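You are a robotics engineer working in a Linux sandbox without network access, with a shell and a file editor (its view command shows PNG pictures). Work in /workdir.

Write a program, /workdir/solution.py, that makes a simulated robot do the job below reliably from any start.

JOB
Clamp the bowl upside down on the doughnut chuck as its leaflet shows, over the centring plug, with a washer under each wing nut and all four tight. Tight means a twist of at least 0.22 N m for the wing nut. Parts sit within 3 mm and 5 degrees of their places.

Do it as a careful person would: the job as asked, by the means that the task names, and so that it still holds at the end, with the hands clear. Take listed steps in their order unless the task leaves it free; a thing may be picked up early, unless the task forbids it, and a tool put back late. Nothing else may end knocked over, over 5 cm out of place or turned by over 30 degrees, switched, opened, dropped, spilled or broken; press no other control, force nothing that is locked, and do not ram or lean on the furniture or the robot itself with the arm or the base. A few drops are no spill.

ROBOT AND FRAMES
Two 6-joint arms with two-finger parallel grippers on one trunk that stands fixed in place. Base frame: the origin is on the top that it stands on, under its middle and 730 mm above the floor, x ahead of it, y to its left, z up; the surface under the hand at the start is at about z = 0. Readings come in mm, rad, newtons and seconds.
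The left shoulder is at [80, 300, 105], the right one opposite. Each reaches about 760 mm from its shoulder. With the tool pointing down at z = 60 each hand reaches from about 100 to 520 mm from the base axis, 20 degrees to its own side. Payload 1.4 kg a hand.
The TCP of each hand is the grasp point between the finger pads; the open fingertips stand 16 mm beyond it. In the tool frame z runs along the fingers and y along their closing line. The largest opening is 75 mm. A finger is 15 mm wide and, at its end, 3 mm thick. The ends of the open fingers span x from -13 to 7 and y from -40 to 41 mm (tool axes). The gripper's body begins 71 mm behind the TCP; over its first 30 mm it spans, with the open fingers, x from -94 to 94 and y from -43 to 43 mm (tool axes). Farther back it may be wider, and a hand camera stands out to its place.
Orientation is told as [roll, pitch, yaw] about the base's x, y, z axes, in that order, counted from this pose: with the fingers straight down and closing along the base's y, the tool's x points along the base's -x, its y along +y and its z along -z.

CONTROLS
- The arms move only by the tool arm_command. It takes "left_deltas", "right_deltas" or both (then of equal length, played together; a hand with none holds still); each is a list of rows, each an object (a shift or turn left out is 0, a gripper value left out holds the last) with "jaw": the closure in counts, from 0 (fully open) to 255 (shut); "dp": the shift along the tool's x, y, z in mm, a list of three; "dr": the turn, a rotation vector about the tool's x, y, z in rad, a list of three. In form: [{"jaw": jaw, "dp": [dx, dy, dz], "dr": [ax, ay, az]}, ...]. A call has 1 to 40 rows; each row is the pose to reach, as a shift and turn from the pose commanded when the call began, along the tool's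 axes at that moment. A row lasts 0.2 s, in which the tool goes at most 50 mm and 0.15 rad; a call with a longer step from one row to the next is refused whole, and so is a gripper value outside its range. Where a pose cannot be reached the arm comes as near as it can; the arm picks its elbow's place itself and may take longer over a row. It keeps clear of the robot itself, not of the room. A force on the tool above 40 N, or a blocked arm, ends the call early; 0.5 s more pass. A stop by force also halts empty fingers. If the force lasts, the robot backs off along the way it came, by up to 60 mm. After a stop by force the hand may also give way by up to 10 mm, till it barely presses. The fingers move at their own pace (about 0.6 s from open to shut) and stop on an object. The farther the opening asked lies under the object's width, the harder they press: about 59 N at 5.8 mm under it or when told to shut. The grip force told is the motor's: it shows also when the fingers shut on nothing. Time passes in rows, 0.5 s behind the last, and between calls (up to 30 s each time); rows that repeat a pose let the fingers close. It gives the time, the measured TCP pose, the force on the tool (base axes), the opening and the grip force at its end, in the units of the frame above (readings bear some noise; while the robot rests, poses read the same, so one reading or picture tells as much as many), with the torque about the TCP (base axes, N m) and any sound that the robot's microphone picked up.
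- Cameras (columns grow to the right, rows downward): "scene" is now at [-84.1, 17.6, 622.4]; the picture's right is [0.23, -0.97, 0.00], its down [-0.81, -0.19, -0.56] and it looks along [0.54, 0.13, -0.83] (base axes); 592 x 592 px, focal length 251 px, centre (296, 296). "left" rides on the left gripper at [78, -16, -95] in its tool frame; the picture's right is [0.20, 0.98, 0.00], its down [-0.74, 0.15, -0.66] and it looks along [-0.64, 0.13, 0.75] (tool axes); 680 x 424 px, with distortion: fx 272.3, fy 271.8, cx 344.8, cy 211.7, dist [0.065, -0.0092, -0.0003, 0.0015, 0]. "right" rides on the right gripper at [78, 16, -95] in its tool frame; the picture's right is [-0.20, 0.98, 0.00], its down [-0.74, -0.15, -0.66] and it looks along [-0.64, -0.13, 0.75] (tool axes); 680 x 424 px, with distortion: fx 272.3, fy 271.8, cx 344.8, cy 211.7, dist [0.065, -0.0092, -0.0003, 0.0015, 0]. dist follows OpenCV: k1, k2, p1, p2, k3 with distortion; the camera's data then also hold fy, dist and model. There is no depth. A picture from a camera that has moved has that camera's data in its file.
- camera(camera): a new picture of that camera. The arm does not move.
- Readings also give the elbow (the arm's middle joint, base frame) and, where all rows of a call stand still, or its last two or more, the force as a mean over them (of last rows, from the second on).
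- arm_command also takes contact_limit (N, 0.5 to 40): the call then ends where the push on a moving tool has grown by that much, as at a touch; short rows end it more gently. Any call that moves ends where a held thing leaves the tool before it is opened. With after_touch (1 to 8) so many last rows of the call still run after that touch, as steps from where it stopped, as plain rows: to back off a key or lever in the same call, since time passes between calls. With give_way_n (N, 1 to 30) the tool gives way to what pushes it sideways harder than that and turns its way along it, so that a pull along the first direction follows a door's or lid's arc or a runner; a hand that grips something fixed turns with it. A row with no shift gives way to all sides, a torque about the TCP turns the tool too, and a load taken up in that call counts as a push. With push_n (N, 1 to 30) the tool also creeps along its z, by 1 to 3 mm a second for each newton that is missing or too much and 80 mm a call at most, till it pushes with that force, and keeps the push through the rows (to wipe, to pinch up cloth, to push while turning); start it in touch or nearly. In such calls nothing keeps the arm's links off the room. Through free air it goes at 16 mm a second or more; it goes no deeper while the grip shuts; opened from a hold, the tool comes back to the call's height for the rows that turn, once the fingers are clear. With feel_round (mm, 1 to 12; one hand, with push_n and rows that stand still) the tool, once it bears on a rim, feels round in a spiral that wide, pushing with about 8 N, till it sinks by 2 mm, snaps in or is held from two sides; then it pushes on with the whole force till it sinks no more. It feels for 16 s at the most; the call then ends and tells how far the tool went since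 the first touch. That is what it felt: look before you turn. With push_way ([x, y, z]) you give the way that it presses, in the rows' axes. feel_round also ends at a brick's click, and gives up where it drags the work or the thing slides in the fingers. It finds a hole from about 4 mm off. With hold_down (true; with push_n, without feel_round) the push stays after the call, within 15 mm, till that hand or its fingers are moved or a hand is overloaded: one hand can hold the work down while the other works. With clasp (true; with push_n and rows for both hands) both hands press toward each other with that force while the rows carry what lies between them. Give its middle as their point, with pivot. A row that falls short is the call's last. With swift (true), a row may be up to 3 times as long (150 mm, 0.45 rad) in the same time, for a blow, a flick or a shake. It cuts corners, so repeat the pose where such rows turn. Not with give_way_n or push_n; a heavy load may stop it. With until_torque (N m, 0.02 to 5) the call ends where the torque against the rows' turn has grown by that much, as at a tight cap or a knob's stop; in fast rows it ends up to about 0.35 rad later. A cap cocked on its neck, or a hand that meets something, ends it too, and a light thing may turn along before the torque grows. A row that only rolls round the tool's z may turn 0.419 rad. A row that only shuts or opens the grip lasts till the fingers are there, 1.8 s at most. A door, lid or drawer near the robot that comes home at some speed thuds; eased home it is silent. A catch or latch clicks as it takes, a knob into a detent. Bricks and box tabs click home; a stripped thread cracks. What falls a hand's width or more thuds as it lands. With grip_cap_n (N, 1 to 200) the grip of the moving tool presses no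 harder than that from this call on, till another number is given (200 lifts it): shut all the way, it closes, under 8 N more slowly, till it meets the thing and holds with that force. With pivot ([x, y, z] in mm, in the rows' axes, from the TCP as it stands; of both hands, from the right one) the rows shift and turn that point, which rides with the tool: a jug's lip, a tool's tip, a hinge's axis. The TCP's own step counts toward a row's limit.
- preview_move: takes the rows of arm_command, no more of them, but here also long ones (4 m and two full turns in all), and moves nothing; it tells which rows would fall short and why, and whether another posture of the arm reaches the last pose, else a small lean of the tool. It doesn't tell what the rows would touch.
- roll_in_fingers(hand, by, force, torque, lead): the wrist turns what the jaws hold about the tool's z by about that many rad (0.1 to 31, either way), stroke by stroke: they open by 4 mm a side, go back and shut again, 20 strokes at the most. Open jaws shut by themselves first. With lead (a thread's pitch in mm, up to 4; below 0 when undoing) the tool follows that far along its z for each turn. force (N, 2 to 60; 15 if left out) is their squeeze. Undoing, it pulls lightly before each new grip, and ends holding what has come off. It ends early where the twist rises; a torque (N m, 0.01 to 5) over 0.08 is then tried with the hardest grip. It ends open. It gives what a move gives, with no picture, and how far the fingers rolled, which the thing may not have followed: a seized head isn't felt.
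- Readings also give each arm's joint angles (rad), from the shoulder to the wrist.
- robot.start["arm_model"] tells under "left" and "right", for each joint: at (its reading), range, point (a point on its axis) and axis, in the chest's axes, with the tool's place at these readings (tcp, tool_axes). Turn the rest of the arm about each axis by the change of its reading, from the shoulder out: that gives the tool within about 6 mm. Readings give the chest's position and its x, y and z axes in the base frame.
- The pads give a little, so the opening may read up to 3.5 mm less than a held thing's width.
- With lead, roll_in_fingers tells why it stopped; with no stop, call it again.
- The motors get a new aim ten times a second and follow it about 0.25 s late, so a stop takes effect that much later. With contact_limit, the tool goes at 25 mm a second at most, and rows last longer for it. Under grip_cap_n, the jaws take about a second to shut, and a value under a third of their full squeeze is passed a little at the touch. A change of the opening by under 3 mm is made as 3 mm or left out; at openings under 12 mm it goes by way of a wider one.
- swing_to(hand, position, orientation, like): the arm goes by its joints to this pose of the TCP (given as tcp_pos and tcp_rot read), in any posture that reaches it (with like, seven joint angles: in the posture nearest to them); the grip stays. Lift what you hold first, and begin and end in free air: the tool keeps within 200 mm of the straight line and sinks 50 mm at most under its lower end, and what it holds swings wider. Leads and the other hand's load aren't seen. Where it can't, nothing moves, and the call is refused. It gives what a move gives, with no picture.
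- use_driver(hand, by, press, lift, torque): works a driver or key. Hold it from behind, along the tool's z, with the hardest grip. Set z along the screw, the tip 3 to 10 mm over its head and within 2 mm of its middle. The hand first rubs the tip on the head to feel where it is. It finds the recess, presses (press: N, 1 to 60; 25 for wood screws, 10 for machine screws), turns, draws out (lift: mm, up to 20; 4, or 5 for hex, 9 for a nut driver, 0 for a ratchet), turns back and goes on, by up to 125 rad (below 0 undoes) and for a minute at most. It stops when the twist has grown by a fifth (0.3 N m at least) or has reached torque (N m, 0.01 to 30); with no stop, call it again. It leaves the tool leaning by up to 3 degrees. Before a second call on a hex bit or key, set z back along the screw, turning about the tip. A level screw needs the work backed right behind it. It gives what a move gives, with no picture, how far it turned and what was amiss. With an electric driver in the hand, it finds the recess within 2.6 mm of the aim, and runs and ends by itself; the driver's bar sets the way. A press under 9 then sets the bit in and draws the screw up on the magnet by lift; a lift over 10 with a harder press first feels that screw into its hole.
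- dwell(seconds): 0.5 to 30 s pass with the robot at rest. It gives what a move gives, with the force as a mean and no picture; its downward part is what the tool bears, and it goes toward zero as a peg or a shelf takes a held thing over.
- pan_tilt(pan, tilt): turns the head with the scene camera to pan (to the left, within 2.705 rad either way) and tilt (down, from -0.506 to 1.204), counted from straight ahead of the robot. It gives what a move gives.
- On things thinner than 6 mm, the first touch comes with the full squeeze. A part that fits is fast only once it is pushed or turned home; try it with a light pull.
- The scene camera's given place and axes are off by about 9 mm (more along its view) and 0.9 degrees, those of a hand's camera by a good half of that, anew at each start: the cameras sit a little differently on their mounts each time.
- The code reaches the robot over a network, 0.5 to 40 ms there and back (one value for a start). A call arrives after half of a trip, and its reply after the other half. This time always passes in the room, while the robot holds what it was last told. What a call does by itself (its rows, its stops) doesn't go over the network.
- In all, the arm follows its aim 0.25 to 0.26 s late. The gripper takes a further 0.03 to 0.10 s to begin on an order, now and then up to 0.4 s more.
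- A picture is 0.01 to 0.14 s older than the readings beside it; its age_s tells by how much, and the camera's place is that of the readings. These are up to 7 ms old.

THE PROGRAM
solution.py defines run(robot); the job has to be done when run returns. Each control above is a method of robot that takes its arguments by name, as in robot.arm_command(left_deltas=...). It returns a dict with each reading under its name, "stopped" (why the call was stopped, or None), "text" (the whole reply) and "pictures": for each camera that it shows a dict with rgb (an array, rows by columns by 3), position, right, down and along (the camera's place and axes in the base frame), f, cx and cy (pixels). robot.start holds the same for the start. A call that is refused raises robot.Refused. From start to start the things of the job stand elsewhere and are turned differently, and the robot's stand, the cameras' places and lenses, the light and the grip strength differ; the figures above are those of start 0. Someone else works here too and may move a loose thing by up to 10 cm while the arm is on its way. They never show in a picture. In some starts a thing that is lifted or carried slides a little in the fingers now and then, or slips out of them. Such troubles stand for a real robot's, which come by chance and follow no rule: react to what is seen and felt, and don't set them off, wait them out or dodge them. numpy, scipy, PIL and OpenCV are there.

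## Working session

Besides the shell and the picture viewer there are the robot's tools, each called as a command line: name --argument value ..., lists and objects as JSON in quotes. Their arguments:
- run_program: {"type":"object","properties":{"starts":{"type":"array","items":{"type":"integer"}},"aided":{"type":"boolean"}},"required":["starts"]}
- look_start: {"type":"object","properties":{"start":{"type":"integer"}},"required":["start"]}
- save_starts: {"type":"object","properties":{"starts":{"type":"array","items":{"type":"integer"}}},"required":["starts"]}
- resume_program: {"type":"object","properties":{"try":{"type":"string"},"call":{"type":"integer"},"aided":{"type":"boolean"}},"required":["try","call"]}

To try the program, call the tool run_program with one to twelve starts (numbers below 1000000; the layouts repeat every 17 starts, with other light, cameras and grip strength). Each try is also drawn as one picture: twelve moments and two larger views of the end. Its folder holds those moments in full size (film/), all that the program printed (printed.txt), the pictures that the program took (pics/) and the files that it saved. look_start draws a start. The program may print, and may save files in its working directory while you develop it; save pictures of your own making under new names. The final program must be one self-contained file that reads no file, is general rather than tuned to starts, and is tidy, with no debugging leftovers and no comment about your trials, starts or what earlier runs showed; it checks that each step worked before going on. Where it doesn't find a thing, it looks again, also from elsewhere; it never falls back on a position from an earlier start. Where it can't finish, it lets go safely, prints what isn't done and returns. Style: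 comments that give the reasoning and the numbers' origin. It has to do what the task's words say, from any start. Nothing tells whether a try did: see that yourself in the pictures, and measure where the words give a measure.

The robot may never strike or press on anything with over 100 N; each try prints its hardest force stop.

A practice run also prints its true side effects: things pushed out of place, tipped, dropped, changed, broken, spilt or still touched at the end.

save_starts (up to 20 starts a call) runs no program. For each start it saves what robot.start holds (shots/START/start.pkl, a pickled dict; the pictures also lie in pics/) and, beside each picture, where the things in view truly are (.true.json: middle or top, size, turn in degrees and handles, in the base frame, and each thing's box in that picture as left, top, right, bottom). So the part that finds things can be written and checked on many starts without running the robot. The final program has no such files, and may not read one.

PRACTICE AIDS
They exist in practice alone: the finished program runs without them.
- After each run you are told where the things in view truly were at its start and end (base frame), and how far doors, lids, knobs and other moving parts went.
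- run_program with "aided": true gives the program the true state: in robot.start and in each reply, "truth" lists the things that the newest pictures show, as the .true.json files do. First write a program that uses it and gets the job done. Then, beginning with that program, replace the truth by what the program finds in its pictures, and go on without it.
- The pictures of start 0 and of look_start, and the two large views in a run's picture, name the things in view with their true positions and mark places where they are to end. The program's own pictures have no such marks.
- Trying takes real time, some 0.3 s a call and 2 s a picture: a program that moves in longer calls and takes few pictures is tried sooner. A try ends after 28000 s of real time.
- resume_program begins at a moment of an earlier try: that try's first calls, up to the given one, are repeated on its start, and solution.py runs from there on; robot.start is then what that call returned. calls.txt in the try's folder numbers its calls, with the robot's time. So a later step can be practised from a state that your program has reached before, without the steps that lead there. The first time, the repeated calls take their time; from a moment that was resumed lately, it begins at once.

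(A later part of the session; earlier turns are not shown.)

```bash
cd /workdir; cat src/b_shapes.py src/c_space.py src/e_parts.py
```

```text
# ---------------------------------------------------------------- shapes

def loft(sections):
    """Corners and triangles of a skin over polygons that run anticlockwise; the last joins the first."""
    count, sides = np.shape(sections)[:2]
    here, onward = np.arange(sides), (np.arange(sides) + 1) % sides
    faces = []
    for k in range(count):
        low, high = k * sides, (k + 1) % count * sides
        faces += [np.c_[low + here, low + onward, high + onward], np.c_[low + here, high + onward, high + here]]
    return np.reshape(sections, (-1, 3)), np.vstack(faces)


def capped(sections):
    sections = np.array(sections, float)
    bottom, top = [0.999 * end.mean(0) + 0.001 * end for end in sections[[0, -1]]]
    return loft([bottom, *sections, top])


def lathe(profile, sides, at=(0, 0, 0)):
    """A body of revolution; profile is a closed loop of (radius, height)."""
    angle = np.arange(sides) * 2 * np.pi / sides
    grow = 1 + (np.pi / sides) ** 2 / 3  # makes the polygon as wide as the circle on average
    circle = grow * np.c_[np.cos(angle), np.sin(angle), 0 * angle]
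    return loft([max(r, 0.01) * circle + z * UP + at for r, z in profile])


def rod(radius, bottom, top, sides, at=(0, 0, 0)):
    return lathe([(0, bottom), (radius, bottom), (radius, top), (0, top)], sides, at)


def hull(points):
    points = np.array(points, float)
    wrapped = ConvexHull(points)
    faces = wrapped.simplices.copy()
    a, b, c = points[faces].swapaxes(0, 1)
    inward = (np.cross(b - a, c - a) * wrapped.equations[:, :3]).sum(1) < 0
    faces[inward] = faces[inward, ::-1]
    return points, faces


def brick(low, high):
    return hull(list(itertools.product(*zip(low, high))))


class Shape:
    """A triangle mesh that tells which edges a camera sees of it, and what it hides."""

    def __init__(self, *parts, crease=0.7, glossy=False):
        self.glossy = glossy
        starts = np.cumsum([0] + [len(corners) for corners, _ in parts])
        self.corners = np.vstack([corners for corners, _ in parts])
        faces = np.vstack([faces + start for (_, faces), start in zip(parts, starts)])
        self.triangles = self.corners[faces]
        a, b, c = self.triangles.swapaxes(0, 1)
        self.normals = unit(np.cross(b - a, c - a))
        # Each edge occurs twice, once in each of its two triangles.
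        edges = np.sort(faces[:, [0, 1, 1, 2, 2, 0]].reshape(-1, 2), axis=1)
        order = np.lexsort(edges.T)
        self.edges, self.sides = edges[order[::2]], (order // 3).reshape(-1, 2)
        self.sharp = self.normals[self.sides].prod(axis=1).sum(axis=1) < crease
        self.middle = (self.corners.min(0) + self.corners.max(0)) / 2
        self.radius = np.linalg.norm(self.corners - self.middle, axis=1).max()

    def facing(self, eye):
        return ((eye - self.triangles[:, 0]) * self.normals).sum(1) > 0

    def visible_edges(self, eye, up):
        """The ends of the silhouette's edges and of the creases in front, their apparent length, their weight."""
        facing = self.facing(eye)
        front = facing[self.sides]
        rim = front[:, 0] != front[:, 1]
        shown = rim | (self.sharp & front[:, 0])
        a, b = unit(self.corners[self.edges[shown]] - eye).swapaxes(0, 1)
        length = np.linalg.norm(a - b, axis=1)
        # A crease often does not show. Nor does the far edge of a strip only a few pixels wide.
        rays = unit(self.triangles[self.sides[shown]] - eye)
        breadth = (np.abs(np.linalg.det(rays)) * front[shown]).max(1) / (length + 1e-9)
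        weight = np.where(rim[shown], 1.0, 0.6)
        if self.glossy:
            # Bare metal is bright where it mirrors the ceiling, and looks like the bench where it mirrors that.
            sight = unit(self.middle - eye)
            mirrored = sight @ up - 2 * (self.normals @ sight) * (self.normals @ up)
            bright = (facing * np.clip((mirrored - 0.25) / 0.4, 0, 1))[self.sides[shown]]
            weight = np.maximum(0.2 * weight, np.abs(bright[:, 0] - bright[:, 1]))
        broad = np.clip(breadth / (0.007 if self.glossy else 0.018), 0.3, 1) ** 2
        return self.edges[shown], length, weight * np.where(self.sharp[shown], broad, 1)

    def outline(self, eye, up, count):
        """About count points on the visible edges: place, direction and weight."""
        edges, length, weight = self.visible_edges(eye, up)
        a, b = self.corners[edges].swapaxes(0, 1)
        ends = np.cumsum(length)
        spots = (np.arange(count) + 0.5) * ends[-1] / count
        k = np.searchsorted(ends, spots)
        points = b[k] + (a[k] - b[k]) * ((ends[k] - spots) / length[k])[:, None]
        seen = ~self.hides(eye, points)
        return points[seen], unit(b - a)[k[seen]], weight[k[seen]]

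    def hides(self, eye, points):
        """Which points lie more than 1.5 mm behind this shape, seen from eye."""
        rays = points - eye
        hidden = np.zeros(len(points), bool)
        near = np.flatnonzero(np.linalg.norm(np.cross(unit(rays), self.middle - eye), axis=1) < self.radius)
        if near.size:
            front = self.facing(eye)
            a, b, c = (self.triangles[front] - eye).swapaxes(0, 1)
            inside = np.logical_and.reduce([rays[near] @ np.cross(u, v).T < 0 for u, v in ((a, b), (b, c), (c, a))])
            i, j = np.nonzero(inside)
            i, normals = near[i], self.normals[front][j]
            share = (normals * a[j]).sum(1) / (normals * rays[i]).sum(1)
            hidden[i[(1 - share) * np.linalg.norm(rays[i], axis=1) > 1.5]] = True
        return hidden


# ---------------------------------------------------------------- room to move

def crate(low, high, T=np.eye(4), bore=None):
    """An obstacle: the box between two corners in the frame T or, given a bore, the upright tube in that box."""
    low, high = np.array(low, float), np.array(high, float)
    return inv(T @ shift(*(low + high) / 2)), (high - low) / 2, bore


def drum(radius, bottom, top, T=np.eye(4), bore=0.0):
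    return crate((-radius, -radius, bottom), (radius, radius, top), T, bore)


def distance_to(obstacles, points):
    """Distance from each point to the nearest obstacle, negative inside."""
    nearest = np.full(points.shape[:-1], 1e3, np.float32)
    points = np.moveaxis(points, -1, 0).astype(np.float32)
    for to_local, half, bore in obstacles:
        x, y, z = np.tensordot(to_local[:3, :3].astype(np.float32), points, 1)
        x, y, z = x + float(to_local[0, 3]), y + float(to_local[1, 3]), z + float(to_local[2, 3])
        if bore is None:
            out = [np.abs(x) - float(half[0]), np.abs(y) - float(half[1])]
        else:
            radius = np.sqrt(x * x + y * y)
            out = [np.maximum(radius - float(half[0]), (bore or -1e3) - radius)]
        out.append(np.abs(z) - float(half[2]))
        inside = np.minimum(np.maximum.reduce(out), 0)
        np.minimum(nearest, np.sqrt(sum(np.maximum(o, 0) ** 2 for o in out)) + inside, out=nearest)
    return nearest


def beads(start, end, radius):
    """Overlapping balls [x, y, z, radius] along a line."""
    count = int(np.linalg.norm(np.subtract(end, start)) / max(1.2 * radius, 3.5)) + 2
    return np.c_[np.linspace(start, end, count), np.full(count, radius)]


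# The hand as the cameras show it, in the tool's frame. A finger is a wedge: its straight edge
# faces the camera, its sloping edge runs back to the gripper's body, and it thickens on the way.
TIP = 16.3
FINGER_EDGE = 5.0
FINGER_SLOPE = [(-62, -94), (-46, -88), (-41, -66), (-31, -51), (-13, -33), (TIP, -5)]
FINGER_THICKNESS = [(-55, 26), (-51, 21), (0, 6), (TIP, 3)]
CAMERA_PLACE = {"left": (78, -16, -95), "right": (78, 16, -95)}


def finger_balls():
    rows = []
    for z in (TIP - 1.6, 11, 6, 0, -8, -18, -30, -43, -56):
        r = np.interp(z, *np.transpose(FINGER_THICKNESS)) / 2
        rows.append(beads((FINGER_EDGE - r, r, z), (np.interp(z, *np.transpose(FINGER_SLOPE)) + r, r, z), r))
    return np.vstack(rows)


FINGER_BALLS = finger_balls()
LINK_BALLS = {1: beads((0, 0, 140), (0, 0, 264), 48), 2: beads((-60, 0, 20), (-60, 0, 245), 42),
              3: beads((0, 0, 37), (0, 0, 74), 42)}


def hand_balls(side, opening):
    finger = FINGER_BALLS + [0, opening / 2, 0, 0]
    camera = np.add(CAMERA_PLACE[side], (6, 0, -7))
    body = [beads((x, -46, -74), (x, 46, -74), 15) for x in (-80, -56, -32, -8)]
    return np.vstack([finger, finger * [1, -1, 1, 1], *body, beads((-44, 0, -105), (-44, 0, -140), 33),
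                      beads((0, 0, -110), camera, 13), [[*camera, 20]]])


def arm_balls(side, F, opening, load=None):
    """Centres and radii of the balls that fill an arm, its hand and what it holds."""
    tool = hand_balls(side, opening)
    groups = {**LINK_BALLS, 6: tool if load is None else np.vstack([tool, load])}
    return (np.concatenate([apply(F[..., link, :, :], balls[:, :3]) for link, balls in groups.items()], axis=-2),
            np.concatenate([balls[:, 3] for balls in groups.values()]))


def own_clearance(F, centres, radii):
    """Between the hand and the same arm's foot and upper arm. The controller keeps it 58 mm off their axes."""
    hand = slice(sum(map(len, LINK_BALLS.values())), None)
    nearest = []
    for link, low, high in ((0, -105, 0), (1, 0, UPPER_ARM)):
        local = apply(inv(F[..., link, :, :]), centres[..., hand, :])
        local[..., Z] -= np.clip(local[..., Z], low, high)
        nearest.append((np.linalg.norm(local, axis=-1) - radii[hand]).min(axis=-1) - 58)
    return np.minimum(*nearest)


def connect(start, goal, free, rng):
    """Corners of a way through joint space: direct if it is free, else by two random trees."""
    def reach(a, b):
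        way = np.linspace(a, b, int(np.abs(b - a).max() / 0.04) + 2)
        ok = free(way)
        return way[-1] if ok.all() else way[max(np.argmin(ok) - 2, 0)]

    def linked(a, b):
        return np.allclose(reach(a, b), b)

    if linked(start, goal):
        return [start, goal]
    trees = [[[start]], [[goal]]]
    for attempt in range(400):
        # Drawing the upper arm back lifts the hand, so the samples lean that way.
        target = start + rng.random() * (goal - start) + rng.normal(0, 0.15 + attempt / 300, 6) - [0, 0.25, 0.1, 0, 0, 0]
        target = np.clip(target, LOWEST + 0.1, HIGHEST - 0.1)
        ends = []
        for tree in (trees if attempt % 2 else trees[::-1]):
            branch = min(tree, key=lambda b: np.linalg.norm(b[-1] - target))
            ends.append(reach(branch[-1], target))
            tree.append(branch + [ends[-1]])
            target = ends[-1]
        if np.allclose(*ends):
            corners, way = trees[0][-1] + trees[1][-1][-2::-1], [start]
            at = 0
            while at < len(corners) - 1:
                at = next((k for k in range(len(corners) - 1, at + 1, -1) if linked(corners[at], corners[k])), at + 1)
                way.append(corners[at])
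            return way
    raise Setback("no free way for the arm")


# ---------------------------------------------------------------- the things of the job

FLAT = (0.3, 0.004)  # spread of height and tilt for what lies flat on the top


class Kind:
    """What a thing looks like and how much room it takes, in its own frame (z up from its foot)."""

    def __init__(self, name, shape, solids=(), turns=0, rests=(np.eye(4),), give=FLAT, tint=None):
        self.name, self.shape, self.solids = name, shape, solids
        self.turns = turns  # how often it looks the same in a full turn; 0 for a round thing
        self.rests = rests  # the poses in which it is found ...
        self.give = give    # ... and their spread in height and tilt
        self.tint = tint    # its least difference from the bench in L, a and b is 1 / tint
        self.small = shape.radius < 30

    def spread(self, across, turn):
        """Of a pose at rest whose place and heading are known that well."""
        return np.array([across, across, self.give[0], self.give[1], self.give[1], turn if self.turns else 1e-3])

    def headings(self, step):
        """Turns about the upright that give each look once, so many rad apart."""
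        return rot(Z, np.arange(0, 2 * np.pi / self.turns - 1e-6, step) if self.turns else np.zeros(1))


WOOD = (0, 0, 1 / 12)
# All measures were taken from pictures of the hand cameras.
CHUCK_TOP, STUD_TOP, RING_SEAT, RING_THICKNESS, WASHER_THICKNESS = 48.0, 104.5, 80.0, 12.0, 2.0
STUDS = [(80 * np.cos(a), 80 * np.sin(a), 0) for a in np.arange(45, 360, 90) * DEG]  # in order round the chuck
PEGS = [(x, -24, 0) for x in (-84, -28, 28, 84)]
PEG_SHOULDER = 18.0
WING = [(7.6, 1.5), (12, 3.1), (16.8, 8.1), (18.4, 11.5), (19.4, 15.1), (17.9, 18.6), (14.1, 19.6), (10, 16.6), (6.4, 10)]
WING_TIP = 15.0  # height of the nut's widest place
PITCH = 1.25     # M8


CHUCK = Kind("chuck",
             Shape(rod(94.8, 30.3, CHUCK_TOP, 48), rod(4.6, CHUCK_TOP, 58.3, 12),
                   *[lathe([(0, CHUCK_TOP), (3.8, CHUCK_TOP), (3.8, STUD_TOP - 0.7), (3.1, STUD_TOP), (0, STUD_TOP)], 12, at)
                     for at in STUDS]),
             [drum(95, 0, CHUCK_TOP)] + [drum(4, 0, STUD_TOP, T=shift(*at)) for at in STUDS], turns=4, tint=WOOD)
PLUG = Kind("plug", Shape(lathe([(0, 0), (54.3, 0), (54.3, 3.5), (51.4, 8.5), (15.8, 6.5), (15.8, 23), (0, 23)], 36), crease=0.9),
            [drum(53.5, 0, 8), drum(15.5, 0, 25)], tint=(1 / 15, 0, 1 / 15))
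BOWL = Kind("bowl", Shape(lathe([(0, 0), (61.5, 0), (60.5, 10), (57.5, 20), (52.2, 29), (44.5, 37), (32.5, 43), (22.6, 44),
                                 (24.5, 56), (0, 56)], 36)),
            [drum(61.5, 0, 18), drum(56, 0, 29), drum(48, 0, 37), drum(38, 0, 43), drum(24.5, 0, 56)],
            tint=(0, 1 / 12, 0))
# The ring's holes and its cork lining count only as lines on its top.
RING = Kind("ring", Shape(lathe([(47, 0), (95, 0), (95, 12), (47, 12)], 48), lathe([(44.4, 4), (47, 4), (47, 12), (44, 12)], 32),
                          *[rod(4.5, 11, 12.02, 12, at) for at in STUDS]),
            [drum(95, 0, RING_THICKNESS, bore=44.5)], turns=4, rests=[shift(z=8)], give=(7, 0.09), tint=WOOD)
WASHER = Kind("washer", Shape(lathe([(4.5, 0), (12, 0), (12, 2), (4.5, 2)], 24)), [drum(12, 0, 2)])
NUT = Kind("wing nut", Shape(lathe([(4.5, 0), (8, 0), (6.4, 10.2), (4.5, 10.2)], 16),
                             *[capped([[(way * x, way * y, z) for x, z in WING] for y in (1.3, -1.3)]) for way in (1, -1)], glossy=True),
           [drum(8, 0, 10), crate((-19.3, -1.3, 4), (19.3, 1.3, 19.5))], turns=2,
           rests=[shift(z=z) @ rot(X, tilt * DEG) @ shift(z=-10)  # lying, leaning on an edge, standing
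                  for z, tilt in ((6.3, 96), (6.3, -96), (13, 122), (13, -122), (10, 0))],
           give=(3, 0.2))
BOARD = Kind("peg board", Shape(brick((-110, -46, 0), (110, 46, 7)),
                                *[lathe([(0, 7), (5.3, 7), (5.3, 18), (3, 18), (3, 22), (0, 22)], 12, at) for at in PEGS]),
             [crate((-110, -46, 0), (110, 46, 7))] + [drum(5.3, 0, 22, T=shift(*at)) for at in PEGS], turns=1, tint=WOOD)
REST = Kind("ring rest", Shape(brick((-85, -41, 0), (85, -29, 15)), brick((-85, 29, 0), (85, 41, 15)), brick((-6, -29, 0), (6, 29, 4))),
            [crate((-85, -41, 0), (85, 41, 16))], turns=2, tint=(-1 / 3, 0, 0))
# The leaflet leans back from its lower edge, its print toward -y; every other panel gives the lines between them.
SHEET = shift(0, -96, 0) @ rot(X, 61 * DEG)
PRINT = [brick((-210, 0, -1), (210, 303, 0))] + [brick((x, y, 0), (x + 100, y + 132, 0.1))
                                                 for x, y in ((-200, 10), (-100, 142), (0, 10), (100, 142))]
LEAFLET = Kind("leaflet", Shape(*[(apply(SHEET, corners), faces) for corners, faces in PRINT]),
               [crate((-210, 0, -110), (210, 303, 0), SHEET)], turns=1)
# Sections of a finger: z, near and far edge along x, and the thickness at each.
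FINGER = [(-62, 5.3, -65, 27, 8), (-51, 5.3, -54.3, 24.4, 7), (-10.8, 5.3, -28.6, 7.4, 4), (16.8, 5.3, -7.4, 2.4, 2.4)]


def finger_pair(width, grow=0.0, sections=FINGER):
    inner = width / 2 + 0.7 - grow
    one = np.array([[(far - grow, inner, z + grow), (near + grow, inner, z + grow), (near + grow, inner + a + 2 * grow, z + grow),
                     (far - grow, inner + b + 2 * grow, z + grow)] for z, near, far, a, b in sections])
    return capped(one), capped(one[:, ::-1] * [1, -1, 1])


def fingers(width):
    return Kind("fingers", Shape(*finger_pair(width), crease=-1), turns=1)


PALM = brick((-94, -66, -100), (6, 66, -48))


def hand_shape(width):
    """All of the hand that stands in its camera's way, with half a millimetre for blur."""
    return Shape(*finger_pair(width, 0.5), PALM)


def pinch(leans, depth):
    """Tool poses that close along y on the origin, with the fingers' lowest corner so deep below it."""
    leans = np.asarray(leans) * DEG
    along = np.clip(leans / 0.5, -1, 1) * FINGER_EDGE  # the point of the fingers' end that lies under the origin
    lowest = (FINGER_EDGE - np.abs(along)) * np.abs(np.sin(leans))
    return shift(z=lowest - depth) @ pointing(0, leans) @ shift(-along, 0, -TIP)


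class Grip:
    """How a kind is held. Each family of grasps is (tool poses in the thing's frame, the width that the fingers read)."""

    def __init__(self, families, opening, squeeze, mass):
        self.grasps = np.vstack([poses for poses, _ in families])
        self.widths = np.concatenate([np.full(len(poses), width) for poses, width in families])
        self.opening, self.squeeze, self.mass = opening, squeeze, mass


LEANS = np.arange(-27.5, 71, 7.5)
QUARTER = rot(Z, np.pi / 2)
SPAN, BOSS = 37.8, 13.0  # what the fingers read across a nut's wings and across its boss
FROM_ABOVE = shift(z=WING_TIP) @ QUARTER @ pinch(LEANS, 11)
GRIPS = {
    PLUG: Grip([(shift(z=18) @ pinch(LEANS, 7.5), 31)], opening=52, squeeze=40, mass=0.06),   # by its knob
    BOWL: Grip([(shift(z=52) @ pinch(LEANS, 6.5), 47.5)], opening=68, squeeze=45, mass=0.1),  # by its foot
    # By its wall, between two holes and either way round. Fingers that reached deeper would meet the bowl.
    RING: Grip([(rot(Z, a * DEG) @ shift(0, 69.7, 9) @ rot(Z, way) @ pinch(LEANS, 4.5), 49.8)
                for a in (-22, -11, 0, 11, 22) for way in (0, np.pi)], opening=68, squeeze=55, mass=0.17),
    WASHER: Grip([(shift(z=1) @ pinch(LEANS, 5.5), 22.9)], opening=36, squeeze=50, mass=0.006),
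    # Standing or lying by the tips of its wings; lying also along its boss, to get it out of a corner.
    NUT: Grip([(FROM_ABOVE, SPAN)]
              + [(shift(z=WING_TIP) @ rot(X, tilt * DEG) @ QUARTER @ pinch(np.arange(-35, 46, 8), 5.5), SPAN) for tilt in (96, -96)]
              + [(shift(z=6) @ rot(X, tilt * DEG) @ pinch((-15, 0, 15, 30), 5), BOSS) for tilt in (90, -90)],
              opening=52, squeeze=25, mass=0.012)}
```

```bash
cd /workdir; cat src/f_bench.py src/k_plan.py src/l_hands.py
```

```text
# ---------------------------------------------------------------- the bench and the ways over it

PARKED = np.array([0, -0.6, 1.3, 1.3, 0, 0])  # upright over its own foot: it hides least and blocks nothing
TOP = crate((-2000, -2000, -100), (2000, 2000, 0))
FLOORS = {BOARD: 7.0, CHUCK: CHUCK_TOP, RING: RING_THICKNESS}  # level tops that something may fall on
HEAD_POST = [drum(55, 0, 75), crate((-160, -45, 0), (32, 45, 720))]
# An arm as boxes on its links: foot, upper arm, forearm, then motor, body, fingers and camera of the hand.
ARM_BOXES = [(0, (-45, -45, -105), (55, 45, 35)), (1, (-45, -45, 0), (45, 45, 310)), (2, (-100, -40, -40), (0, 40, 290)), (6, (-78, -36, -260), (-10, 36, -86)),
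             (6, (-96, -62, -86), (8, 62, -48)), (6, (-60, -48, -48), (6, 48, 17)), (6, (0, -32, -122), (102, 32, -78))]


class Thing:
    """A thing for as long as nothing moves it: its pose as fitted, and what was expected of that."""

    def __init__(self, kind, pose, spread):
        self.kind, self.pose, self.guess, self.spread = kind, pose, pose, np.array(spread, float)
        self.sights = []   # the directions from which a hand's camera has seen it
        self.misses = 0    # pictures in a row that should have shown it and did not
        self.done = False  # it is where the job wants it

    @property
    def middle(self):
        return apply(self.pose, [self.kind.shape.middle])[0]

    def obstacles(self):
        return [(to_local @ inv(self.pose), half, bore) for to_local, half, bore in self.kind.solids]


def balls_of(kind, hold):
    """Balls in the tool's frame that fill a held thing."""
    radius = 3.0 if kind.small else 6.0
    cells = np.unique(np.round(kind.shape.corners / radius / 1.5), axis=0, return_index=True)[1]
    corners = kind.shape.corners[cells]
    inward = np.clip(kind.shape.middle - corners, -radius, radius)
    return np.c_[apply(hold, corners + inward * [0.5, 0.5, 1]), np.full(len(corners), radius)]


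class Bench:
    """Where things are thought to be, and moves that keep clear of them."""

    def __init__(self, robot):
        self.arms = {side: Arm(robot, side) for side in SHOULDER}
        self.arms["left"].other, self.arms["right"].other = self.arms["right"], self.arms["left"]
        self.things = []
        self.rng = np.random.default_rng(0)

    def all_of(self, kind):
        return [thing for thing in self.things if thing.kind is kind]

    def number(self, arm):
        return list(self.arms).index(arm.side)

    def walls(self):
        """The leaflet leans on the wall with one corner, and the chuck is fixed square to that wall."""
        if not (self.all_of(LEAFLET) and self.all_of(CHUCK)):
            return []
        leaflet, chuck = (level(self.all_of(kind)[0].pose) for kind in (LEAFLET, CHUCK))
        askew = np.clip(wrap(heading(chuck[:3, X]) - heading(leaflet[:3, X]), np.pi / 2), -0.25, 0.25)
        return [crate((-2000, 96 + 210 * abs(np.sin(askew)), 0), (2000, 1000, 2000), leaflet @ rot(Z, askew))]

    def floor_under(self, point):
        """The height of what a loose thing there would rest on."""
        tops = [0.0]
        for thing in self.things:
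            top = thing.pose[Z, 3] + FLOORS.get(thing.kind, np.inf)
            if top < point[Z] + 4 and distance_to(thing.obstacles()[:1], np.array([[*point[:2], top - 1]]))[0] < 0:
                tops.append(top)
        return max(tops)

    def obstacles(self, arm=None, but=None, top=True):
        """All that is in the way; for an arm, also the other one, which is parked while it works."""
        found = [TOP] * top + HEAD_POST + self.walls()
        if arm:
            found += [crate(low, high, arm.other.links(PARKED)[link]) for link, low, high in ARM_BOXES]
        return found + [o for thing in self.things if thing is not but for o in thing.obstacles()]

    def clearance(self, arm, q, opening, obstacles, load=None):
        F = arm.links(q)
        centres, radii = arm_balls(arm.side, F, opening, load)
        # The arm knows where its own foot is, so a quarter of the margin will do there.
        return np.minimum((distance_to(obstacles, centres) - radii).min(axis=-1), 4 * own_clearance(F, centres, radii))

    def travel(self, arm, goal, opening=None, margin=22.0):
        """Go to a posture by a free way. The other arm is parked first."""
        if goal is not PARKED:
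            self.park(arm.other)
        obstacles = self.obstacles(arm)
        load = None if arm.held is None else balls_of(arm.held, arm.hold)
        width = max(arm.width, opening or 0)
        ends = np.array([arm.q, goal])
        room = self.clearance(arm, ends, width, obstacles, load)

        def free(way):
            # An end may lie closer to something than the margin; the way then has to gain room from it.
            from_ends = np.linalg.norm(way[:, None] - ends, axis=2)
            needed = np.minimum(margin, (room - 1 + 40 * from_ends).min(axis=1))
            return self.clearance(arm, way, width, obstacles, load) > needed

        # Loose things may have been moved, so a long way leads over them: with the upper arm drawn back.
        corners = [arm.q, goal]
        tips = place(forward(arm.side, ends))
        if np.linalg.norm(tips[0] - tips[1]) > 90:
            high = np.clip(ends + np.outer(np.clip(170 - tips[:, Z], 0, 130) / 400, [0, -1, 0, 1, 0, 0]),
                           LOWEST + 0.06, HIGHEST - 0.06)
            corners[1:1] = high[free(high)]
        way = [arm.q] + [q for a, b in zip(corners, corners[1:]) for q in connect(a, b, free, self.rng)[1:]]
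        arm.follow(way[1:], opening=opening, pace=1.0 if arm.held is None else 0.6)

    def park(self, arm):
        if np.abs(arm.q - PARKED).max() > 0.1:
            self.travel(arm, PARKED, margin=30)

    def viewpoints(self, arm, target, distance, margin):
        """Postures from which the hand's camera has a free view of a point, with their lines of sight."""
        n, rng = 3000, self.rng
        # The fingers fill the picture's lower half, so the point has to show in the upper one.
        u, v = rng.uniform(-0.65, 0.65, n), rng.uniform(0.25, 0.5, n)
        ray = rot(Z, rng.uniform(-np.pi, np.pi, n)) @ rot(X, np.pi - rng.uniform(0, 60, n) * DEG)
        camera = (shift(*target) @ ray @ shift(z=-rng.uniform(*distance, n)) @ rot(Z, rng.uniform(-np.pi, np.pi, n))
                  @ rot(X, -v) @ rot(Y, -u))
        q = arm.posture(camera @ inv(arm.mount))
        good = np.flatnonzero((room_left(q) > 0.08) & (q[:, 1] > -0.9) & (q[:, 2] < 2.6))[:300]
        q, eye, sight, obstacles = q[good], place(camera[good]), ray[good, :3, Z], self.obstacles(arm)
        line = np.linspace(eye, target - 65 * sight, 15)
        good = (self.clearance(arm, q, OPEN, obstacles) > margin) & (distance_to(obstacles, line).min(axis=0) > 0)
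        return q[good], sight[good]


# ---------------------------------------------------------------- choosing hands and grasps

# A place to put a thing or to take it from: its poses there, how high the hand comes straight down,
# and the cost of each pose.
Stop = collections.namedtuple("Stop", "poses rise extra")
Leg = collections.namedtuple("Leg", "arm thing take grasp width put")  # put: None for the thing's own place
STRIDE = 15 * DEG
ROUND = rot(Z, -STRIDE * np.arange(24))  # clockwise from above, as a nut goes on
RISE = 40.0
RELAY = 2.5  # the cost of putting a thing down on the way; a lean of 30 degrees costs 0.5 at each end


def alike(kind):
    """The turns of a thing that change nothing."""
    return ROUND[::24 // kind.turns] if kind.turns else ROUND


def lowered(kind, poses, height=0.0):
    """Poses shifted so that the thing's lowest point is at that height."""
    return shift(z=height - apply(poses, kind.shape.corners)[..., Z].min(axis=-1)) @ poses


class Planner(Survey):
    """Finds the cheapest way to bring a thing to its place, if need be by putting it down and taking it anew."""

    def costs(self, arm, tools, rise, opening, but=None):
        """The cost of coming straight down to each tool pose; infinite where it cannot be done."""
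        cost = np.full(tools.shape[:-2], np.inf)
        lean = np.pi - tilt_of(tools)
        near = (lean < 80 * DEG) & (np.linalg.norm(place(tools) - place(SHOULDER[arm.side]), axis=-1) < 790)
        q = arm.posture(np.stack([tools[near], shift(z=rise) @ tools[near]]))
        room = room_left(q).min(axis=0)
        near[near] = fine = room > 0.035
        if fine.any():
            F = arm.links(q[0, fine])
            centres, radii = arm_balls(arm.side, F, opening)
            # The fingertips may touch what they stand over; the bulkier a part, the farther it has to stay off.
            clear = distance_to(self.obstacles(arm, but), centres + 3.5 * UP) - 1.35 * radii
            bulk = np.minimum(clear[:, radii > 4].min(axis=1), own_clearance(F, centres, radii))
            cost[near] = np.where(np.minimum(clear.min(axis=1), bulk) > 0,
                                  0.03 / room[fine] + 3 / (np.abs(bulk) + 2) + 0.5 * (lean[near] / 0.52) ** 2, np.inf)
        return cost

    def table(self, kind, stop, grasps, but=None):
        """Costs by arm, pose and grasp."""
        tools = stop.poses[:, None] @ grasps
        return np.array([self.costs(arm, tools, stop.rise, GRIPS[kind].opening, but) + np.reshape(stop.extra, (-1, 1))
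                         for arm in self.arms.values()])

    def free_spots(self, kind, count):
        """Roomy spots on the bench. The top is convex, so it lies under all that is between the things and the robot's feet."""
        known = [place(thing.guess)[:2] for thing in self.calibration.spans if isinstance(thing, Thing) and thing.sights]
        bounds = ConvexHull(known + [place(T)[:2] for T in SHOULDER.values()]).equations
        spots = np.array(list(itertools.product(range(130, 640, 20), range(-500, 501, 20), [0.0])))
        room = np.minimum.reduce([distance_to(self.obstacles(top=False), spots + 5 * UP),
                                  20 - (spots[:, :2] @ bounds[:, :2].T + bounds[:, 2]).max(axis=1) + kind.shape.radius,
                                  *[np.linalg.norm(spots - place(T) * [1, 1, 0], axis=1) - 130 for T in SHOULDER.values()]])
        merit, chosen = np.minimum(room - kind.shape.radius, 70) - 0.08 * np.abs(spots[:, Y]), []
        merit[room < kind.shape.radius + 10] = -np.inf
        while len(chosen) < count and merit.max() > -np.inf:
            chosen.append(spots[np.argmax(merit)])
            merit[np.linalg.norm(spots - chosen[-1], axis=1) < (70 if kind.small else 45)] = -np.inf
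        return chosen

    def hubs(self, kind, count):
        """Ways to rest a thing on the bench, as pairs of stops: to put it there, and to take it again."""
        pairs = []
        for spot in self.free_spots(kind, count):
            for turn in kind.headings(2 * STRIDE):
                upright = shift(*spot) @ turn @ alike(kind)
                if kind is not NUT:
                    pairs.append([Stop(upright, RISE, 0)] * 2)
                    continue
                # No hand can turn a nut by the 96 degrees from lying to standing without meeting the
                # bench, but a nut that is let go up to 24 degrees askew falls back on its foot.
                tilts = np.repeat([-24, -16, -8, 0, 8, 16, 24], 2) * DEG
                askew = lowered(NUT, np.tile(upright, (7, 1, 1)) @ rot(X, tilts))
                pairs.append([Stop(askew, RISE, 8 * tilts ** 2), Stop(upright, RISE, 0)])
                pairs += [[Stop(shift(*spot) @ turn @ rest @ alike(NUT), RISE, 0)] * 2 for rest in NUT.rests[:2]]
        return pairs

    def plan(self, things, goal_costs):
        """The first leg of the cheapest way for one of these things. goal_costs are by arm and grasp."""
        kind = things[0].kind
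        grasps, arms = GRIPS[kind].grasps, list(self.arms.values())
        takes = np.array([self.table(kind, Stop(thing.pose @ alike(kind), RISE, 0), grasps, thing) for thing in things])
        for count in (0, 8, 40):
            hubs = self.hubs(kind, count)
            onward = goal_costs[None]
            if hubs:
                puts = [self.table(kind, put, grasps) for put, _ in hubs]
                down = np.array([table.min(axis=1) for table in puts])
                up = np.array([(table if put is take else self.table(kind, take, grasps)).min(axis=1)
                               for table, (put, take) in zip(puts, hubs)])
                for _ in range(3):
                    value = RELAY + (up + onward.min(axis=0)).min(axis=(1, 2))
                    onward = np.vstack([goal_costs[None], down + value[:, None, None]])
            total = takes + onward.min(axis=0)[:, None] + 2 * (GRIPS[kind].widths == BOSS)
            which, a, turn, g = np.unravel_index(np.argmin(total), total.shape)
            if total.min() < (np.inf if count else 2 * RELAY):
                hub = np.argmin(onward[:, a, g]) - 1
                put = None if hub < 0 else hubs[hub][0].poses[np.argmin(puts[hub][a, :, g])]
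                return Leg(arms[a], things[which], alike(kind)[turn], grasps[g], GRIPS[kind].widths[g], put)
        raise Setback(f"no way to bring the {kind.name} to its place")


# ---------------------------------------------------------------- taking and putting

class Hands(Planner):
    """Takes things up and puts them down, by what the hand's own camera shows just before."""

    def local(self, shot, thing):
        """A thing's pose as the arm will meet it: the arm's remaining error is the same for this picture."""
        return self.camera(shot) @ shot.fits[thing].pose if thing in shot.fits else thing.pose

    def approach(self, arm, tool, rise, opening=None):
        self.travel(arm, arm.posture(shift(z=rise) @ tool), opening)

    def rise(self, arm, height):
        """Straight up, and where the wrist runs out of travel, leaning."""
        q = arm.posture(between(arm.pose, shift(z=height) @ arm.pose, 4))
        q = q[np.isfinite(q).all(axis=1)]
        if len(q):
            arm.follow(q)

    def holding(self, arm):
        return arm.held is not None and abs(arm.width - arm.held_width) < 0.25 * arm.held_width

    def check_hold(self, arm):
        if not self.holding(arm):
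            raise Setback(f"the {arm.held.name} has slipped from the fingers")

    def pick(self, leg):
        arm, thing, kind = leg.arm, self.renew(leg.thing), leg.thing.kind
        grip = GRIPS[kind]
        for last in (False, True):
            self.approach(arm, thing.pose @ leg.take @ leg.grasp, RISE, grip.opening)
            shot = self.look(arm)
            if last or (thing in shot.fits and self.calibration.doubt(thing) < 1.5):
                break
            # It is gone, or dim from this side, or seen too flat. A look from above tells.
            if not self.check(thing, len(thing.sights) + 1):
                raise Setback(f"the {kind.name} is not where it was")
        pose = self.local(shot, thing) @ leg.take
        tool = pose @ leg.grasp
        tips = (0, 0, TIP)
        arm.glide(shift(z=12) @ tool)
        arm.settle(shift(z=12) @ tool, tips, within=1.0, tries=5)
        # Fingers that have to come that near the bench are set on it: the joints are soft enough for that.
        lowest = apply(tool, [(x, 0, TIP) for x in (-FINGER_EDGE, FINGER_EDGE)])[:, Z].min() - self.floor_under(thing.middle)
        arm.glide(shift(z=-lowest - 2) @ tool if lowest < 2 else tool, stride=4)
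        if lowest >= 2:
            arm.settle(tool, tips, within=1.5, height=0.9, angle=0.03, tries=3)
        arm.shut(grip.squeeze)
        self.things.remove(thing)
        # The pads centre the thing and square it; where it lies along them stays as it was.
        arm.held, arm.hold, arm.held_width = kind, inv(leg.grasp), arm.width
        arm.hold[[X, Z], 3] = (inv(arm.pose) @ pose)[[X, Z], 3]
        if abs(arm.width - leg.width) > 3.5:
            arm.open(grip.opening)
            self.rise(arm, RISE)
            self.make_sure(kind, pose)
            raise Setback(f"the fingers closed to {arm.held_width:.0f} mm on the {kind.name}")
        self.rise(arm, RISE)
        self.check_hold(arm)

    def make_sure(self, kind, pose):
        """Enter a thing that should be near a pose, and make sure of it."""
        thing = self.enter(kind, pose, kind.spread(3, 0.15) * [1, 1, 3, 3, 3, 1])
        return thing if self.check(thing) else None

    def look_in_hand(self, arm):
        """Take a picture, and find in it how the held thing lies in the fingers; it may have slid."""
        shot = self.look(arm)
        tool, hand = inv(shot.eye.on_tool(arm.errors)), shot.robot[0]
        # It can swivel about the line between the pads, and slide along them.
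        lever = np.eye(6)
        lever[:3, 3:] = np.cross(np.eye(3), place(arm.hold) - (0, 0, 10)).T
        root = turned(tool) @ lever * [1.2, 0.4, 1.2, 0.025, 0.05, 0.025]
        fits = [shot.view.locate(arm.held, [tool @ arm.hold], wide ** 2 * root @ root.T, [hand], self.rng, tries)
                for wide, tries in ((1, 2), (3, 6))]
        if None not in fits:
            fit = fits[1] if fits[1].support > fits[0].support + 0.06 else fits[0]
            if fit.support > 0.3:
                arm.hold = inv(tool) @ fit.pose
        return shot

    def let_go(self, arm, opening, rise=RISE):
        arm.open(opening)
        self.rise(arm, rise)

    def set_down(self, arm, pose):
        """Rest the held thing on the bench."""
        kind = arm.held
        self.approach(arm, pose @ inv(arm.hold), RISE)
        self.check_hold(arm)
        self.look_in_hand(arm)
        tool = pose @ inv(arm.hold)
        arm.glide(shift(z=6) @ tool)
        arm.glide(shift(z=-2) @ tool, stride=3)
        pose = arm.pose @ arm.hold
        self.let_go(arm, GRIPS[kind].opening)
        # It settles in the nearest of its ways to rest.
        rests = kind.rests[:2] + kind.rests[-1:] if kind is NUT else [np.eye(4)]
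        rest = max(rests, key=lambda rest: rest[Z, :3] @ pose[Z, :3])
        pose = shift(*place(pose)[:2]) @ rot(Z, heading(pose[:3, X])) @ shift(*place(rest) * [-1, -1, 0]) @ rest
        thing = self.enter(kind, pose, (3, 3, 0.5, 0.03, 0.03, 0.15) if kind is NUT else kind.spread(3, 0.1))
        self.look(arm)
        self.check(thing, 2 if kind is NUT else 1)

    def set_aside(self, arm):
        """Put down a thing that lies badly in the fingers, wherever that can be done."""
        stops = [put for put, _ in self.hubs(arm.held, 12)]
        costs = [self.table(arm.held, stop, inv(arm.hold)[None])[self.number(arm), :, 0] for stop in stops]
        if not costs or np.isinf(np.concatenate(costs)).all():
            raise Setback(f"no room to put the {arm.held.name} down")
        self.set_down(arm, np.vstack([stop.poses for stop in stops])[np.argmin(np.concatenate(costs))])

    def fetch(self, kind, goal_costs):
        """Get a thing of this kind into the hand that can bring it to its place, and return that arm."""
        for _ in range(5):
            self.take_stock()
            leg = self.plan([thing for thing in self.all_of(kind) if not thing.done], goal_costs)
            self.pick(leg)
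            if leg.put is None:
                return leg.arm
            self.set_down(leg.arm, leg.put)
        raise Setback(f"the {kind.name} does not come to rest as it should")
```

```bash
cd /workdir; cat src/m_job.py src/n_nuts.py src/o_run.py
```

```text
# ---------------------------------------------------------------- the job

# Heights of a part's underside over the bench: where it would first touch if it were off its place,
# and where it is let go. The ring is let go early, because the inner finger would meet the bowl.
TOUCH = {PLUG: 58.5, BOWL: 57.0, RING: STUD_TOP, WASHER: STUD_TOP, NUT: STUD_TOP}
RELEASE = {PLUG: CHUCK_TOP - 1, BOWL: CHUCK_TOP - 1, RING: RING_SEAT + 6, WASHER: RING_SEAT + RING_THICKNESS + 5, NUT: STUD_TOP}
HOME = {PLUG: CHUCK_TOP, BOWL: CHUCK_TOP, RING: RING_SEAT, WASHER: RING_SEAT + RING_THICKNESS}
OVER_STUDS = STUD_TOP + 16
# A hole finds its stud from about a millimetre off, so further tries are spread that far apart.
PECKS = [(0, 0)] * 2 + [(r * np.cos(a), r * np.sin(a)) for r, a in zip(np.repeat([1.5, 2.8], [5, 7]), np.arange(12) * 2.4)]


class Job(Hands):
    @property
    def chuck(self):
        return self.all_of(CHUCK)[0]

    def goal(self, kind, at):
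        """The stop over the chuck's middle or over one of its studs."""
        poses = self.chuck.pose @ shift(at[X], at[Y], RELEASE[kind]) @ (ROUND if kind is NUT else alike(kind))
        return Stop(poses, OVER_STUDS - RELEASE[kind], 0)

    def goal_costs(self, kind, at, grasps):
        """By arm, pose and grasp. The more the tool leans, the flatter its camera sees the place."""
        goal = self.goal(kind, at)
        costs = self.table(kind, goal, grasps) + (0.8 if kind.small else 0.2) * ((np.pi - tilt_of(grasps)) / 0.52) ** 3
        if kind is NUT:
            strides = free_strides(costs)
            costs = np.where(strides >= 3, costs + 0.4 * (12 - strides), np.inf)
        return costs

    def bring_over(self, kind, at):
        """Fetch a part and hold it over its place. Returns the arm and the part's turn about the upright there."""
        arm = self.fetch(kind, self.goal_costs(kind, at, GRIPS[kind].grasps).min(axis=1))
        costs = self.goal_costs(kind, at, inv(arm.hold)[None])[self.number(arm), :, 0]
        if np.isinf(costs).all():
            raise Setback(f"the {kind.name} lies badly in the fingers")
        goal = self.goal(kind, at)
        pose = goal.poses[np.argmin(costs)]
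        self.approach(arm, pose @ inv(arm.hold), goal.rise)
        return arm, level(inv(self.chuck.pose) @ pose) @ shift(z=-RELEASE[kind])

    def misjudged(self, shot, point):
        """How far off its true place the arm that took this picture will meet a point near the chuck."""
        anchor = next((thing for thing in self.all_of(RING) if thing.done), self.chuck)
        return apply(self.local(shot, anchor) @ inv(anchor.pose), [point])[0] - point

    def aim(self, arm, on_chuck, peck):
        """Look, and bring the held part to just over its place. Returns that place at the bench's height."""
        self.check_hold(arm)
        shot = self.look_in_hand(arm)
        off = self.misjudged(shot, place(self.chuck.pose @ on_chuck) + TOUCH[arm.held] * UP)
        target = shift(*off + [*peck, 0]) @ self.chuck.pose @ on_chuck
        above = shift(z=TOUCH[arm.held] + 4) @ target @ inv(arm.hold)
        if np.isinf(self.costs(arm, above[None], 0, arm.width))[0]:
            raise Setback(f"the {arm.held.name} has slid too far in the fingers")
        arm.glide(above)
        arm.settle(above, place(arm.hold), within=0.5 if arm.held.small else 0.7)
        return target

    def lower(self, arm, target, height):
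        """Lower the held part to a height, and tell by how much it stays above it."""
        arm.glide(shift(z=height) @ target @ inv(arm.hold), stride=3)
        return place(inv(target) @ arm.pose @ arm.hold)[Z] - height

    def sits(self, kind, at):
        """Is a part of this kind in that place, well within the job's 3 mm and 5 degrees? Then it is done."""
        for thing in self.all_of(kind):
            off = place(inv(self.chuck.pose) @ thing.pose) - at - HOME[kind] * UP
            if np.linalg.norm(off[:2]) < 2.5 and abs(off[Z]) < (5 if kind is WASHER else 2.5) and tilt_of(thing.pose) < 5 * DEG:
                thing.done = True
                return True
        return False

    def seat(self, kind, at=(0, 0, 0)):
        self.take_stock()
        if self.sits(kind, at):
            return
        arm, on_chuck = self.bring_over(kind, at)
        for peck in PECKS:
            target = self.aim(arm, on_chuck, peck)
            # A part that is held up pushes the soft arm back by about a millimetre a newton.
            if self.lower(arm, target, TOUCH[kind] - 6) < 3.5 and self.lower(arm, target, RELEASE[kind]) < 4.5:
                break
            arm.glide(shift(z=TOUCH[kind] + 14) @ target @ inv(arm.hold))
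        else:
            raise Setback(f"the {kind.name} does not go on")
        self.let_go(arm, arm.width + (7 if kind is RING else 12), OVER_STUDS - RELEASE[kind] + 5)
        thing = self.enter(kind, shift(z=HOME[kind]) @ self.chuck.pose @ on_chuck, (2, 2, 3, 0.03, 0.03, 0.01 if kind.turns else 1e-3))
        self.look(arm)
        self.check(thing, 2)
        if not self.sits(kind, at):
            raise Setback(f"the {kind.name} is not in its place")


def free_strides(costs):
    """For each turn of a nut (the second axis), how many strides it can go on from there, half a turn at most."""
    return np.cumprod([np.roll(np.isfinite(costs), -k, axis=1) for k in range(13)], axis=0).sum(axis=0) - 1


# ---------------------------------------------------------------- the nuts

NUT_SEAT = RING_SEAT + RING_THICKNESS + WASHER_THICKNESS
# The job asks for 0.22 N m. The wrist's own friction reads as 0.1, so this is about 0.4 on the nut.
TIGHT = 0.5
# A nut can be held with the hand turned on by so many strides from the grip across the wing tips. From 5 to 7
# the pads lie on the boss, and at 7 a wing lies on a pad as well, so that nothing can slip. From 8 to 10 the
# closing fingers push the nut on until it lies as at 7, which is too rough for a nut that is nearly tight.
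# These are the costs in strides, for spinning a nut and for feeling its twist.
HOLDS = np.tile([[2, np.inf, np.inf, np.inf, np.inf, 2, 1.5, 1, 0, 1, 3, np.inf],
                 [14, np.inf, np.inf, np.inf, np.inf, 7, 5, 0, 9, 12, 15, np.inf]], 2)
PUSHED = np.maximum(np.arange(24) % 12 - 7, 0)


def screwed(pose, angle):
    """A nut's pose after so many rad clockwise."""
    return pose @ rot(Z, -angle) @ shift(z=-PITCH * angle / (2 * np.pi))


class Clamping(Job):
    """Starts the nuts and turns them stroke by stroke, as far each time as the wrist can follow."""

    def nut_on(self, at):
        for nut in self.all_of(NUT):
            if np.linalg.norm((place(inv(self.chuck.pose) @ nut.pose) - at)[:2]) < 5 and nut.pose[Z, 3] > NUT_SEAT - 5:
                nut.done = True
                return nut
        return None

    def on_stud(self, at, pose):
        """The pose on that stud's axis with the same height and heading."""
        return shift(*apply(self.chuck.pose, [at])[0, :2], pose[Z, 3]) @ rot(Z, heading(pose[:3, X]))

    def turn(self, arm, pose, angle, press=0.0, **options):
        """Turn the tool about a nut's axis. The arm gives about a millimetre a newton, so it presses by aiming lower."""
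        way = screwed(pose, np.linspace(0, angle, int(abs(angle) / 0.13) + 2)[1:])
        arm.follow(arm.posture(shift(z=-press) @ way @ inv(arm.hold)), **options)
        return way[-1]

    def start_nut(self, at):
        """Set a nut on a stud and turn it under a light push, until a pull shows that the thread has taken it."""
        arm, on_chuck = self.bring_over(NUT, at)
        stop = Stop(shift(z=STUD_TOP) @ self.chuck.pose @ on_chuck @ ROUND, 6, 0)
        angle = STRIDE * free_strides(self.table(NUT, stop, inv(arm.hold)[None]))[self.number(arm), 0, 0]
        for peck in PECKS:
            target = self.aim(arm, on_chuck, peck)
            try:
                self.lower(arm, target, STUD_TOP - 6)
                pose = self.turn(arm, shift(z=STUD_TOP - 2) @ target, angle, press=4)
                height = place(arm.pose @ arm.hold)[Z]
                arm.glide(shift(z=7) @ pose @ inv(arm.hold), stride=3)
                if place(arm.pose @ arm.hold)[Z] < height + 3.5:
                    arm.glide(pose @ inv(arm.hold), stride=3)
                    break
            except Setback:
                # It may be on the thread by now, so it must not be carried off. A look will tell.
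                pose = self.on_stud(at, arm.pose @ arm.hold)
                break
            arm.glide(shift(z=14) @ pose @ inv(arm.hold))
            self.turn(arm, shift(z=14) @ pose, -angle)
        else:
            raise Setback("the wing nut does not take the thread")
        self.let_go(arm, GRIPS[NUT].opening, OVER_STUDS + 12 - pose[Z, 3])
        nut = self.enter(NUT, pose, (1, 1, 2, 0.02, 0.02, 0.15))
        self.look(arm)
        if not self.check(nut):
            raise Setback("the wing nut has not stayed on its stud")

    def ways_to_turn(self, nut, pose, feeling):
        """Costs, free strides and merits of holding a nut, each by arm, turn of the hand and lean."""
        costs = self.table(NUT, Stop(pose @ ROUND, OVER_STUDS + 12 - pose[Z, 3], 0), FROM_ABOVE, nut)
        strides = free_strides(costs)
        return costs, strides, np.where(strides > 0, np.minimum(strides + PUSHED[:, None], 12) - costs - HOLDS[int(feeling), :, None], -np.inf)

    def reach_nut(self, nut, at, feeling):
        """Bring open fingers round a nut from above. Returns the arm, the nut's pose as it meets it, and the way to hold it."""
        if self.calibration.doubt_of_turn(nut) > 0.2 and not self.check(nut, len(nut.sights) + 1):
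            raise Setback("the wing nut is not on its stud")
        for _ in range(3):
            pose = self.on_stud(at, nut.pose)
            merits = self.ways_to_turn(nut, pose, feeling)[2]
            if np.isinf(merits.max()):
                raise Setback("no hand can turn the wing nut on")
            number, turn, lean = np.unravel_index(np.argmax(merits), merits.shape)
            arm = list(self.arms.values())[number]
            self.approach(arm, pose @ ROUND[turn] @ FROM_ABOVE[lean], OVER_STUDS + 12 - pose[Z, 3], GRIPS[NUT].opening)
            shot = self.look(arm)
            if abs(heading((inv(pose) @ nut.pose)[:3, X])) < 0.12:
                break
        pose = shift(*self.misjudged(shot, place(pose)) + (nut.pose - pose)[Z, 3] * UP) @ pose
        arm.hold = inv(ROUND[turn] @ FROM_ABOVE[lean])
        arm.glide(pose @ inv(arm.hold), stride=6)
        arm.settle(pose @ inv(arm.hold), (0, 0, TIP), within=1.5, height=1.5, angle=0.03, tries=3)
        return arm, pose, turn, lean

    def swing_back(self, arm, nut, pose, turn, lean, feeling):
        """Turn the open fingers back for the next stroke, unless coming anew from above gains much. Returns the hand's new turn."""
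        costs, _, merits = self.ways_to_turn(nut, pose, feeling)
        turns = (turn - np.arange(16)) % 24
        free = np.cumprod(np.isfinite(costs[self.number(arm), turns[1:], lean]))
        options = np.where(np.r_[1, free], merits[self.number(arm), turns, lean], -np.inf)
        back = np.argmax(options)
        if options[back] <= merits.max() - 4:
            return None
        self.turn(arm, pose, -back * STRIDE)
        return turns[back]

    def stroke(self, arm, pose, angle, feeling):
        """Turn a nut that is held. Returns its pose, how far it went and whether it is tight."""
        if not feeling:
            return self.turn(arm, pose, angle, until_torque=TIGHT), angle, False
        # Against a tight nut the twist grows by 0.06 N m a degree, and by a third of that as a nut comes to bear.
        done, step = 0.0, 4 * DEG
        while done < angle - 1e-6:
            step = min(step, angle - done)
            pose, done = self.turn(arm, pose, step), done + step
            # Both measures are noisy, and the joints' lag reads a little higher than the motors' torque.
            twist = min(arm.twist, -arm.exerted(place(arm.hold))[3] - 0.07)
            if twist > TIGHT:
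                return pose, done, True
            step = min(2 * step, 20 * DEG) if twist < 0.2 else 4 * DEG
        return pose, done, False

    def drive(self, at, angle, feeling):
        """Turn a nut on by an angle or, feeling its twist, until it is tight. Returns how far it went and whether it is."""
        nut, done, tight = self.nut_on(at), 0.0, False
        while done < angle - 1e-6 and not tight:
            arm, pose, turn, lean = self.reach_nut(nut, at, feeling)
            start, doubt = pose, 1.0
            try:
                while turn is not None:
                    strides = self.ways_to_turn(nut, pose, feeling)[1][self.number(arm), turn, lean]
                    width = arm.shut(55)
                    if width < BOSS - 3 or (width > SPAN - 3) != (turn % 12 == 0):
                        raise Setback(f"the fingers closed to {width:.0f} mm on the wing nut")
                    pose, done, turn = screwed(pose, PUSHED[turn] * STRIDE), done + PUSHED[turn] * STRIDE, turn - PUSHED[turn]
                    arm.hold = inv(ROUND[turn] @ FROM_ABOVE[lean])
                    strides = np.clip(strides, 1, 12 - PUSHED[8] * (not feeling))
                    pose, part, tight = self.stroke(arm, pose, np.clip(angle - done, 0.05, strides * STRIDE), feeling)
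                    arm.open(GRIPS[NUT].opening)
                    if tight:
                        # Under that twist the wrist gives, and pads on the boss slip until a wing catches.
                        lost = 0.08 + STRIDE * (turn % 12 > 0) * (7 - turn % 12)
                        pose, part = screwed(pose, -lost), part - lost
                    done += part
                    turn = None if tight or done > angle - 1e-6 else self.swing_back(arm, nut, pose, turn, lean, feeling)
                doubt = 0.4 if BOSS + 4 < width < SPAN - 3 else 0.1
            finally:
                self.revise(nut, self.on_stud(at, nut.pose @ inv(start) @ pose), (0.5, 0.5, 0.4 + doubt / 2, 0.01, 0.01, doubt))
            self.rise(arm, OVER_STUDS + 12 - pose[Z, 3])
            self.look(arm)
        return done, tight

    def run_down(self, at):
        """Put a nut on a stud and spin it down to just over its washer. The ring rocks on the bowl, so none may go first."""
        for _ in range(5):
            if self.nut_on(at) is None:
                self.start_nut(at)
            nut = self.nut_on(at)
            if nut is None or not self.check(nut):
                raise Setback("the wing nut is not on its stud")
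            left = nut.pose[Z, 3] - NUT_SEAT - 1.5
            if left < 0.8:
                return
            self.drive(at, left / PITCH * 2 * np.pi, False)
        raise Setback("the wing nut does not go down")

    def pull_up(self, at):
        if self.nut_on(at) is None:
            self.run_down(at)
        return self.drive(at, np.pi, True)

    def tighten(self):
        """Crosswise, half a turn at most at a time, until a whole round finds every nut tight already."""
        firm = 0
        for at in [STUDS[k] for k in (0, 2, 1, 3)] * 12:
            angle, tight = self.persist(self.pull_up, at)
            firm = firm + 1 if tight and angle < 20 * DEG else int(tight)
            if firm == 4:
                return
        raise Setback("the wing nuts do not get tight")


# ---------------------------------------------------------------- seeing it through

class Worker(Clamping):
    def free_hands(self):
        """After a setback: put down what is still held, and lift the open fingers clear."""
        for arm in self.arms.values():
            if self.holding(arm):
                self.set_aside(arm)
            elif np.abs(arm.q - PARKED).max() > 0.1:
                if arm.held is not None:
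                    self.note_loss(arm.held, place(arm.pose @ arm.hold))
                self.let_go(arm, min(arm.width + 12, OPEN), 25)

    def persist(self, step, *arguments):
        """Do a step, and begin it anew after each setback."""
        for count in range(8):
            try:
                if count:
                    self.free_hands()
                return step(*arguments)
            except (Setback, self.robot.Refused, np.linalg.LinAlgError) as setback:
                reason = setback
        raise Setback(reason)

    def withdraw(self):
        for arm in self.arms.values():
            self.park(arm)

    def steps(self):
        """What is to be done, in the leaflet's order."""
        return ([("finding the chuck", self.overview)]
                + [(f"calibrating the {side} arm", self.calibrate, arm) for side, arm in self.arms.items()]
                + [(f"fitting the {kind.name}", self.seat, kind) for kind in (PLUG, BOWL, RING)]
                + [(f"fitting washer {k}", self.seat, WASHER, at) for k, at in enumerate(STUDS, 1)]
                + [(f"fitting wing nut {k}", self.run_down, at) for k, at in enumerate(STUDS, 1)]
                + [("tightening the wing nuts", self.tighten), ("taking the hands away", self.withdraw)])


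def run(robot):
    worker = Worker(robot)
    steps = worker.steps()
    try:
        while steps:
            worker.persist(*steps[0][1:])
            steps.pop(0)
        print("The bowl is clamped and all four wing nuts are tight.")
    except Setback as setback:
        print(f"Stopped: {setback}. Not done: {', '.join(step[0] for step in steps)}.")
        for step in (worker.free_hands, worker.withdraw):
            with contextlib.suppress(Setback):
                worker.persist(step)
```

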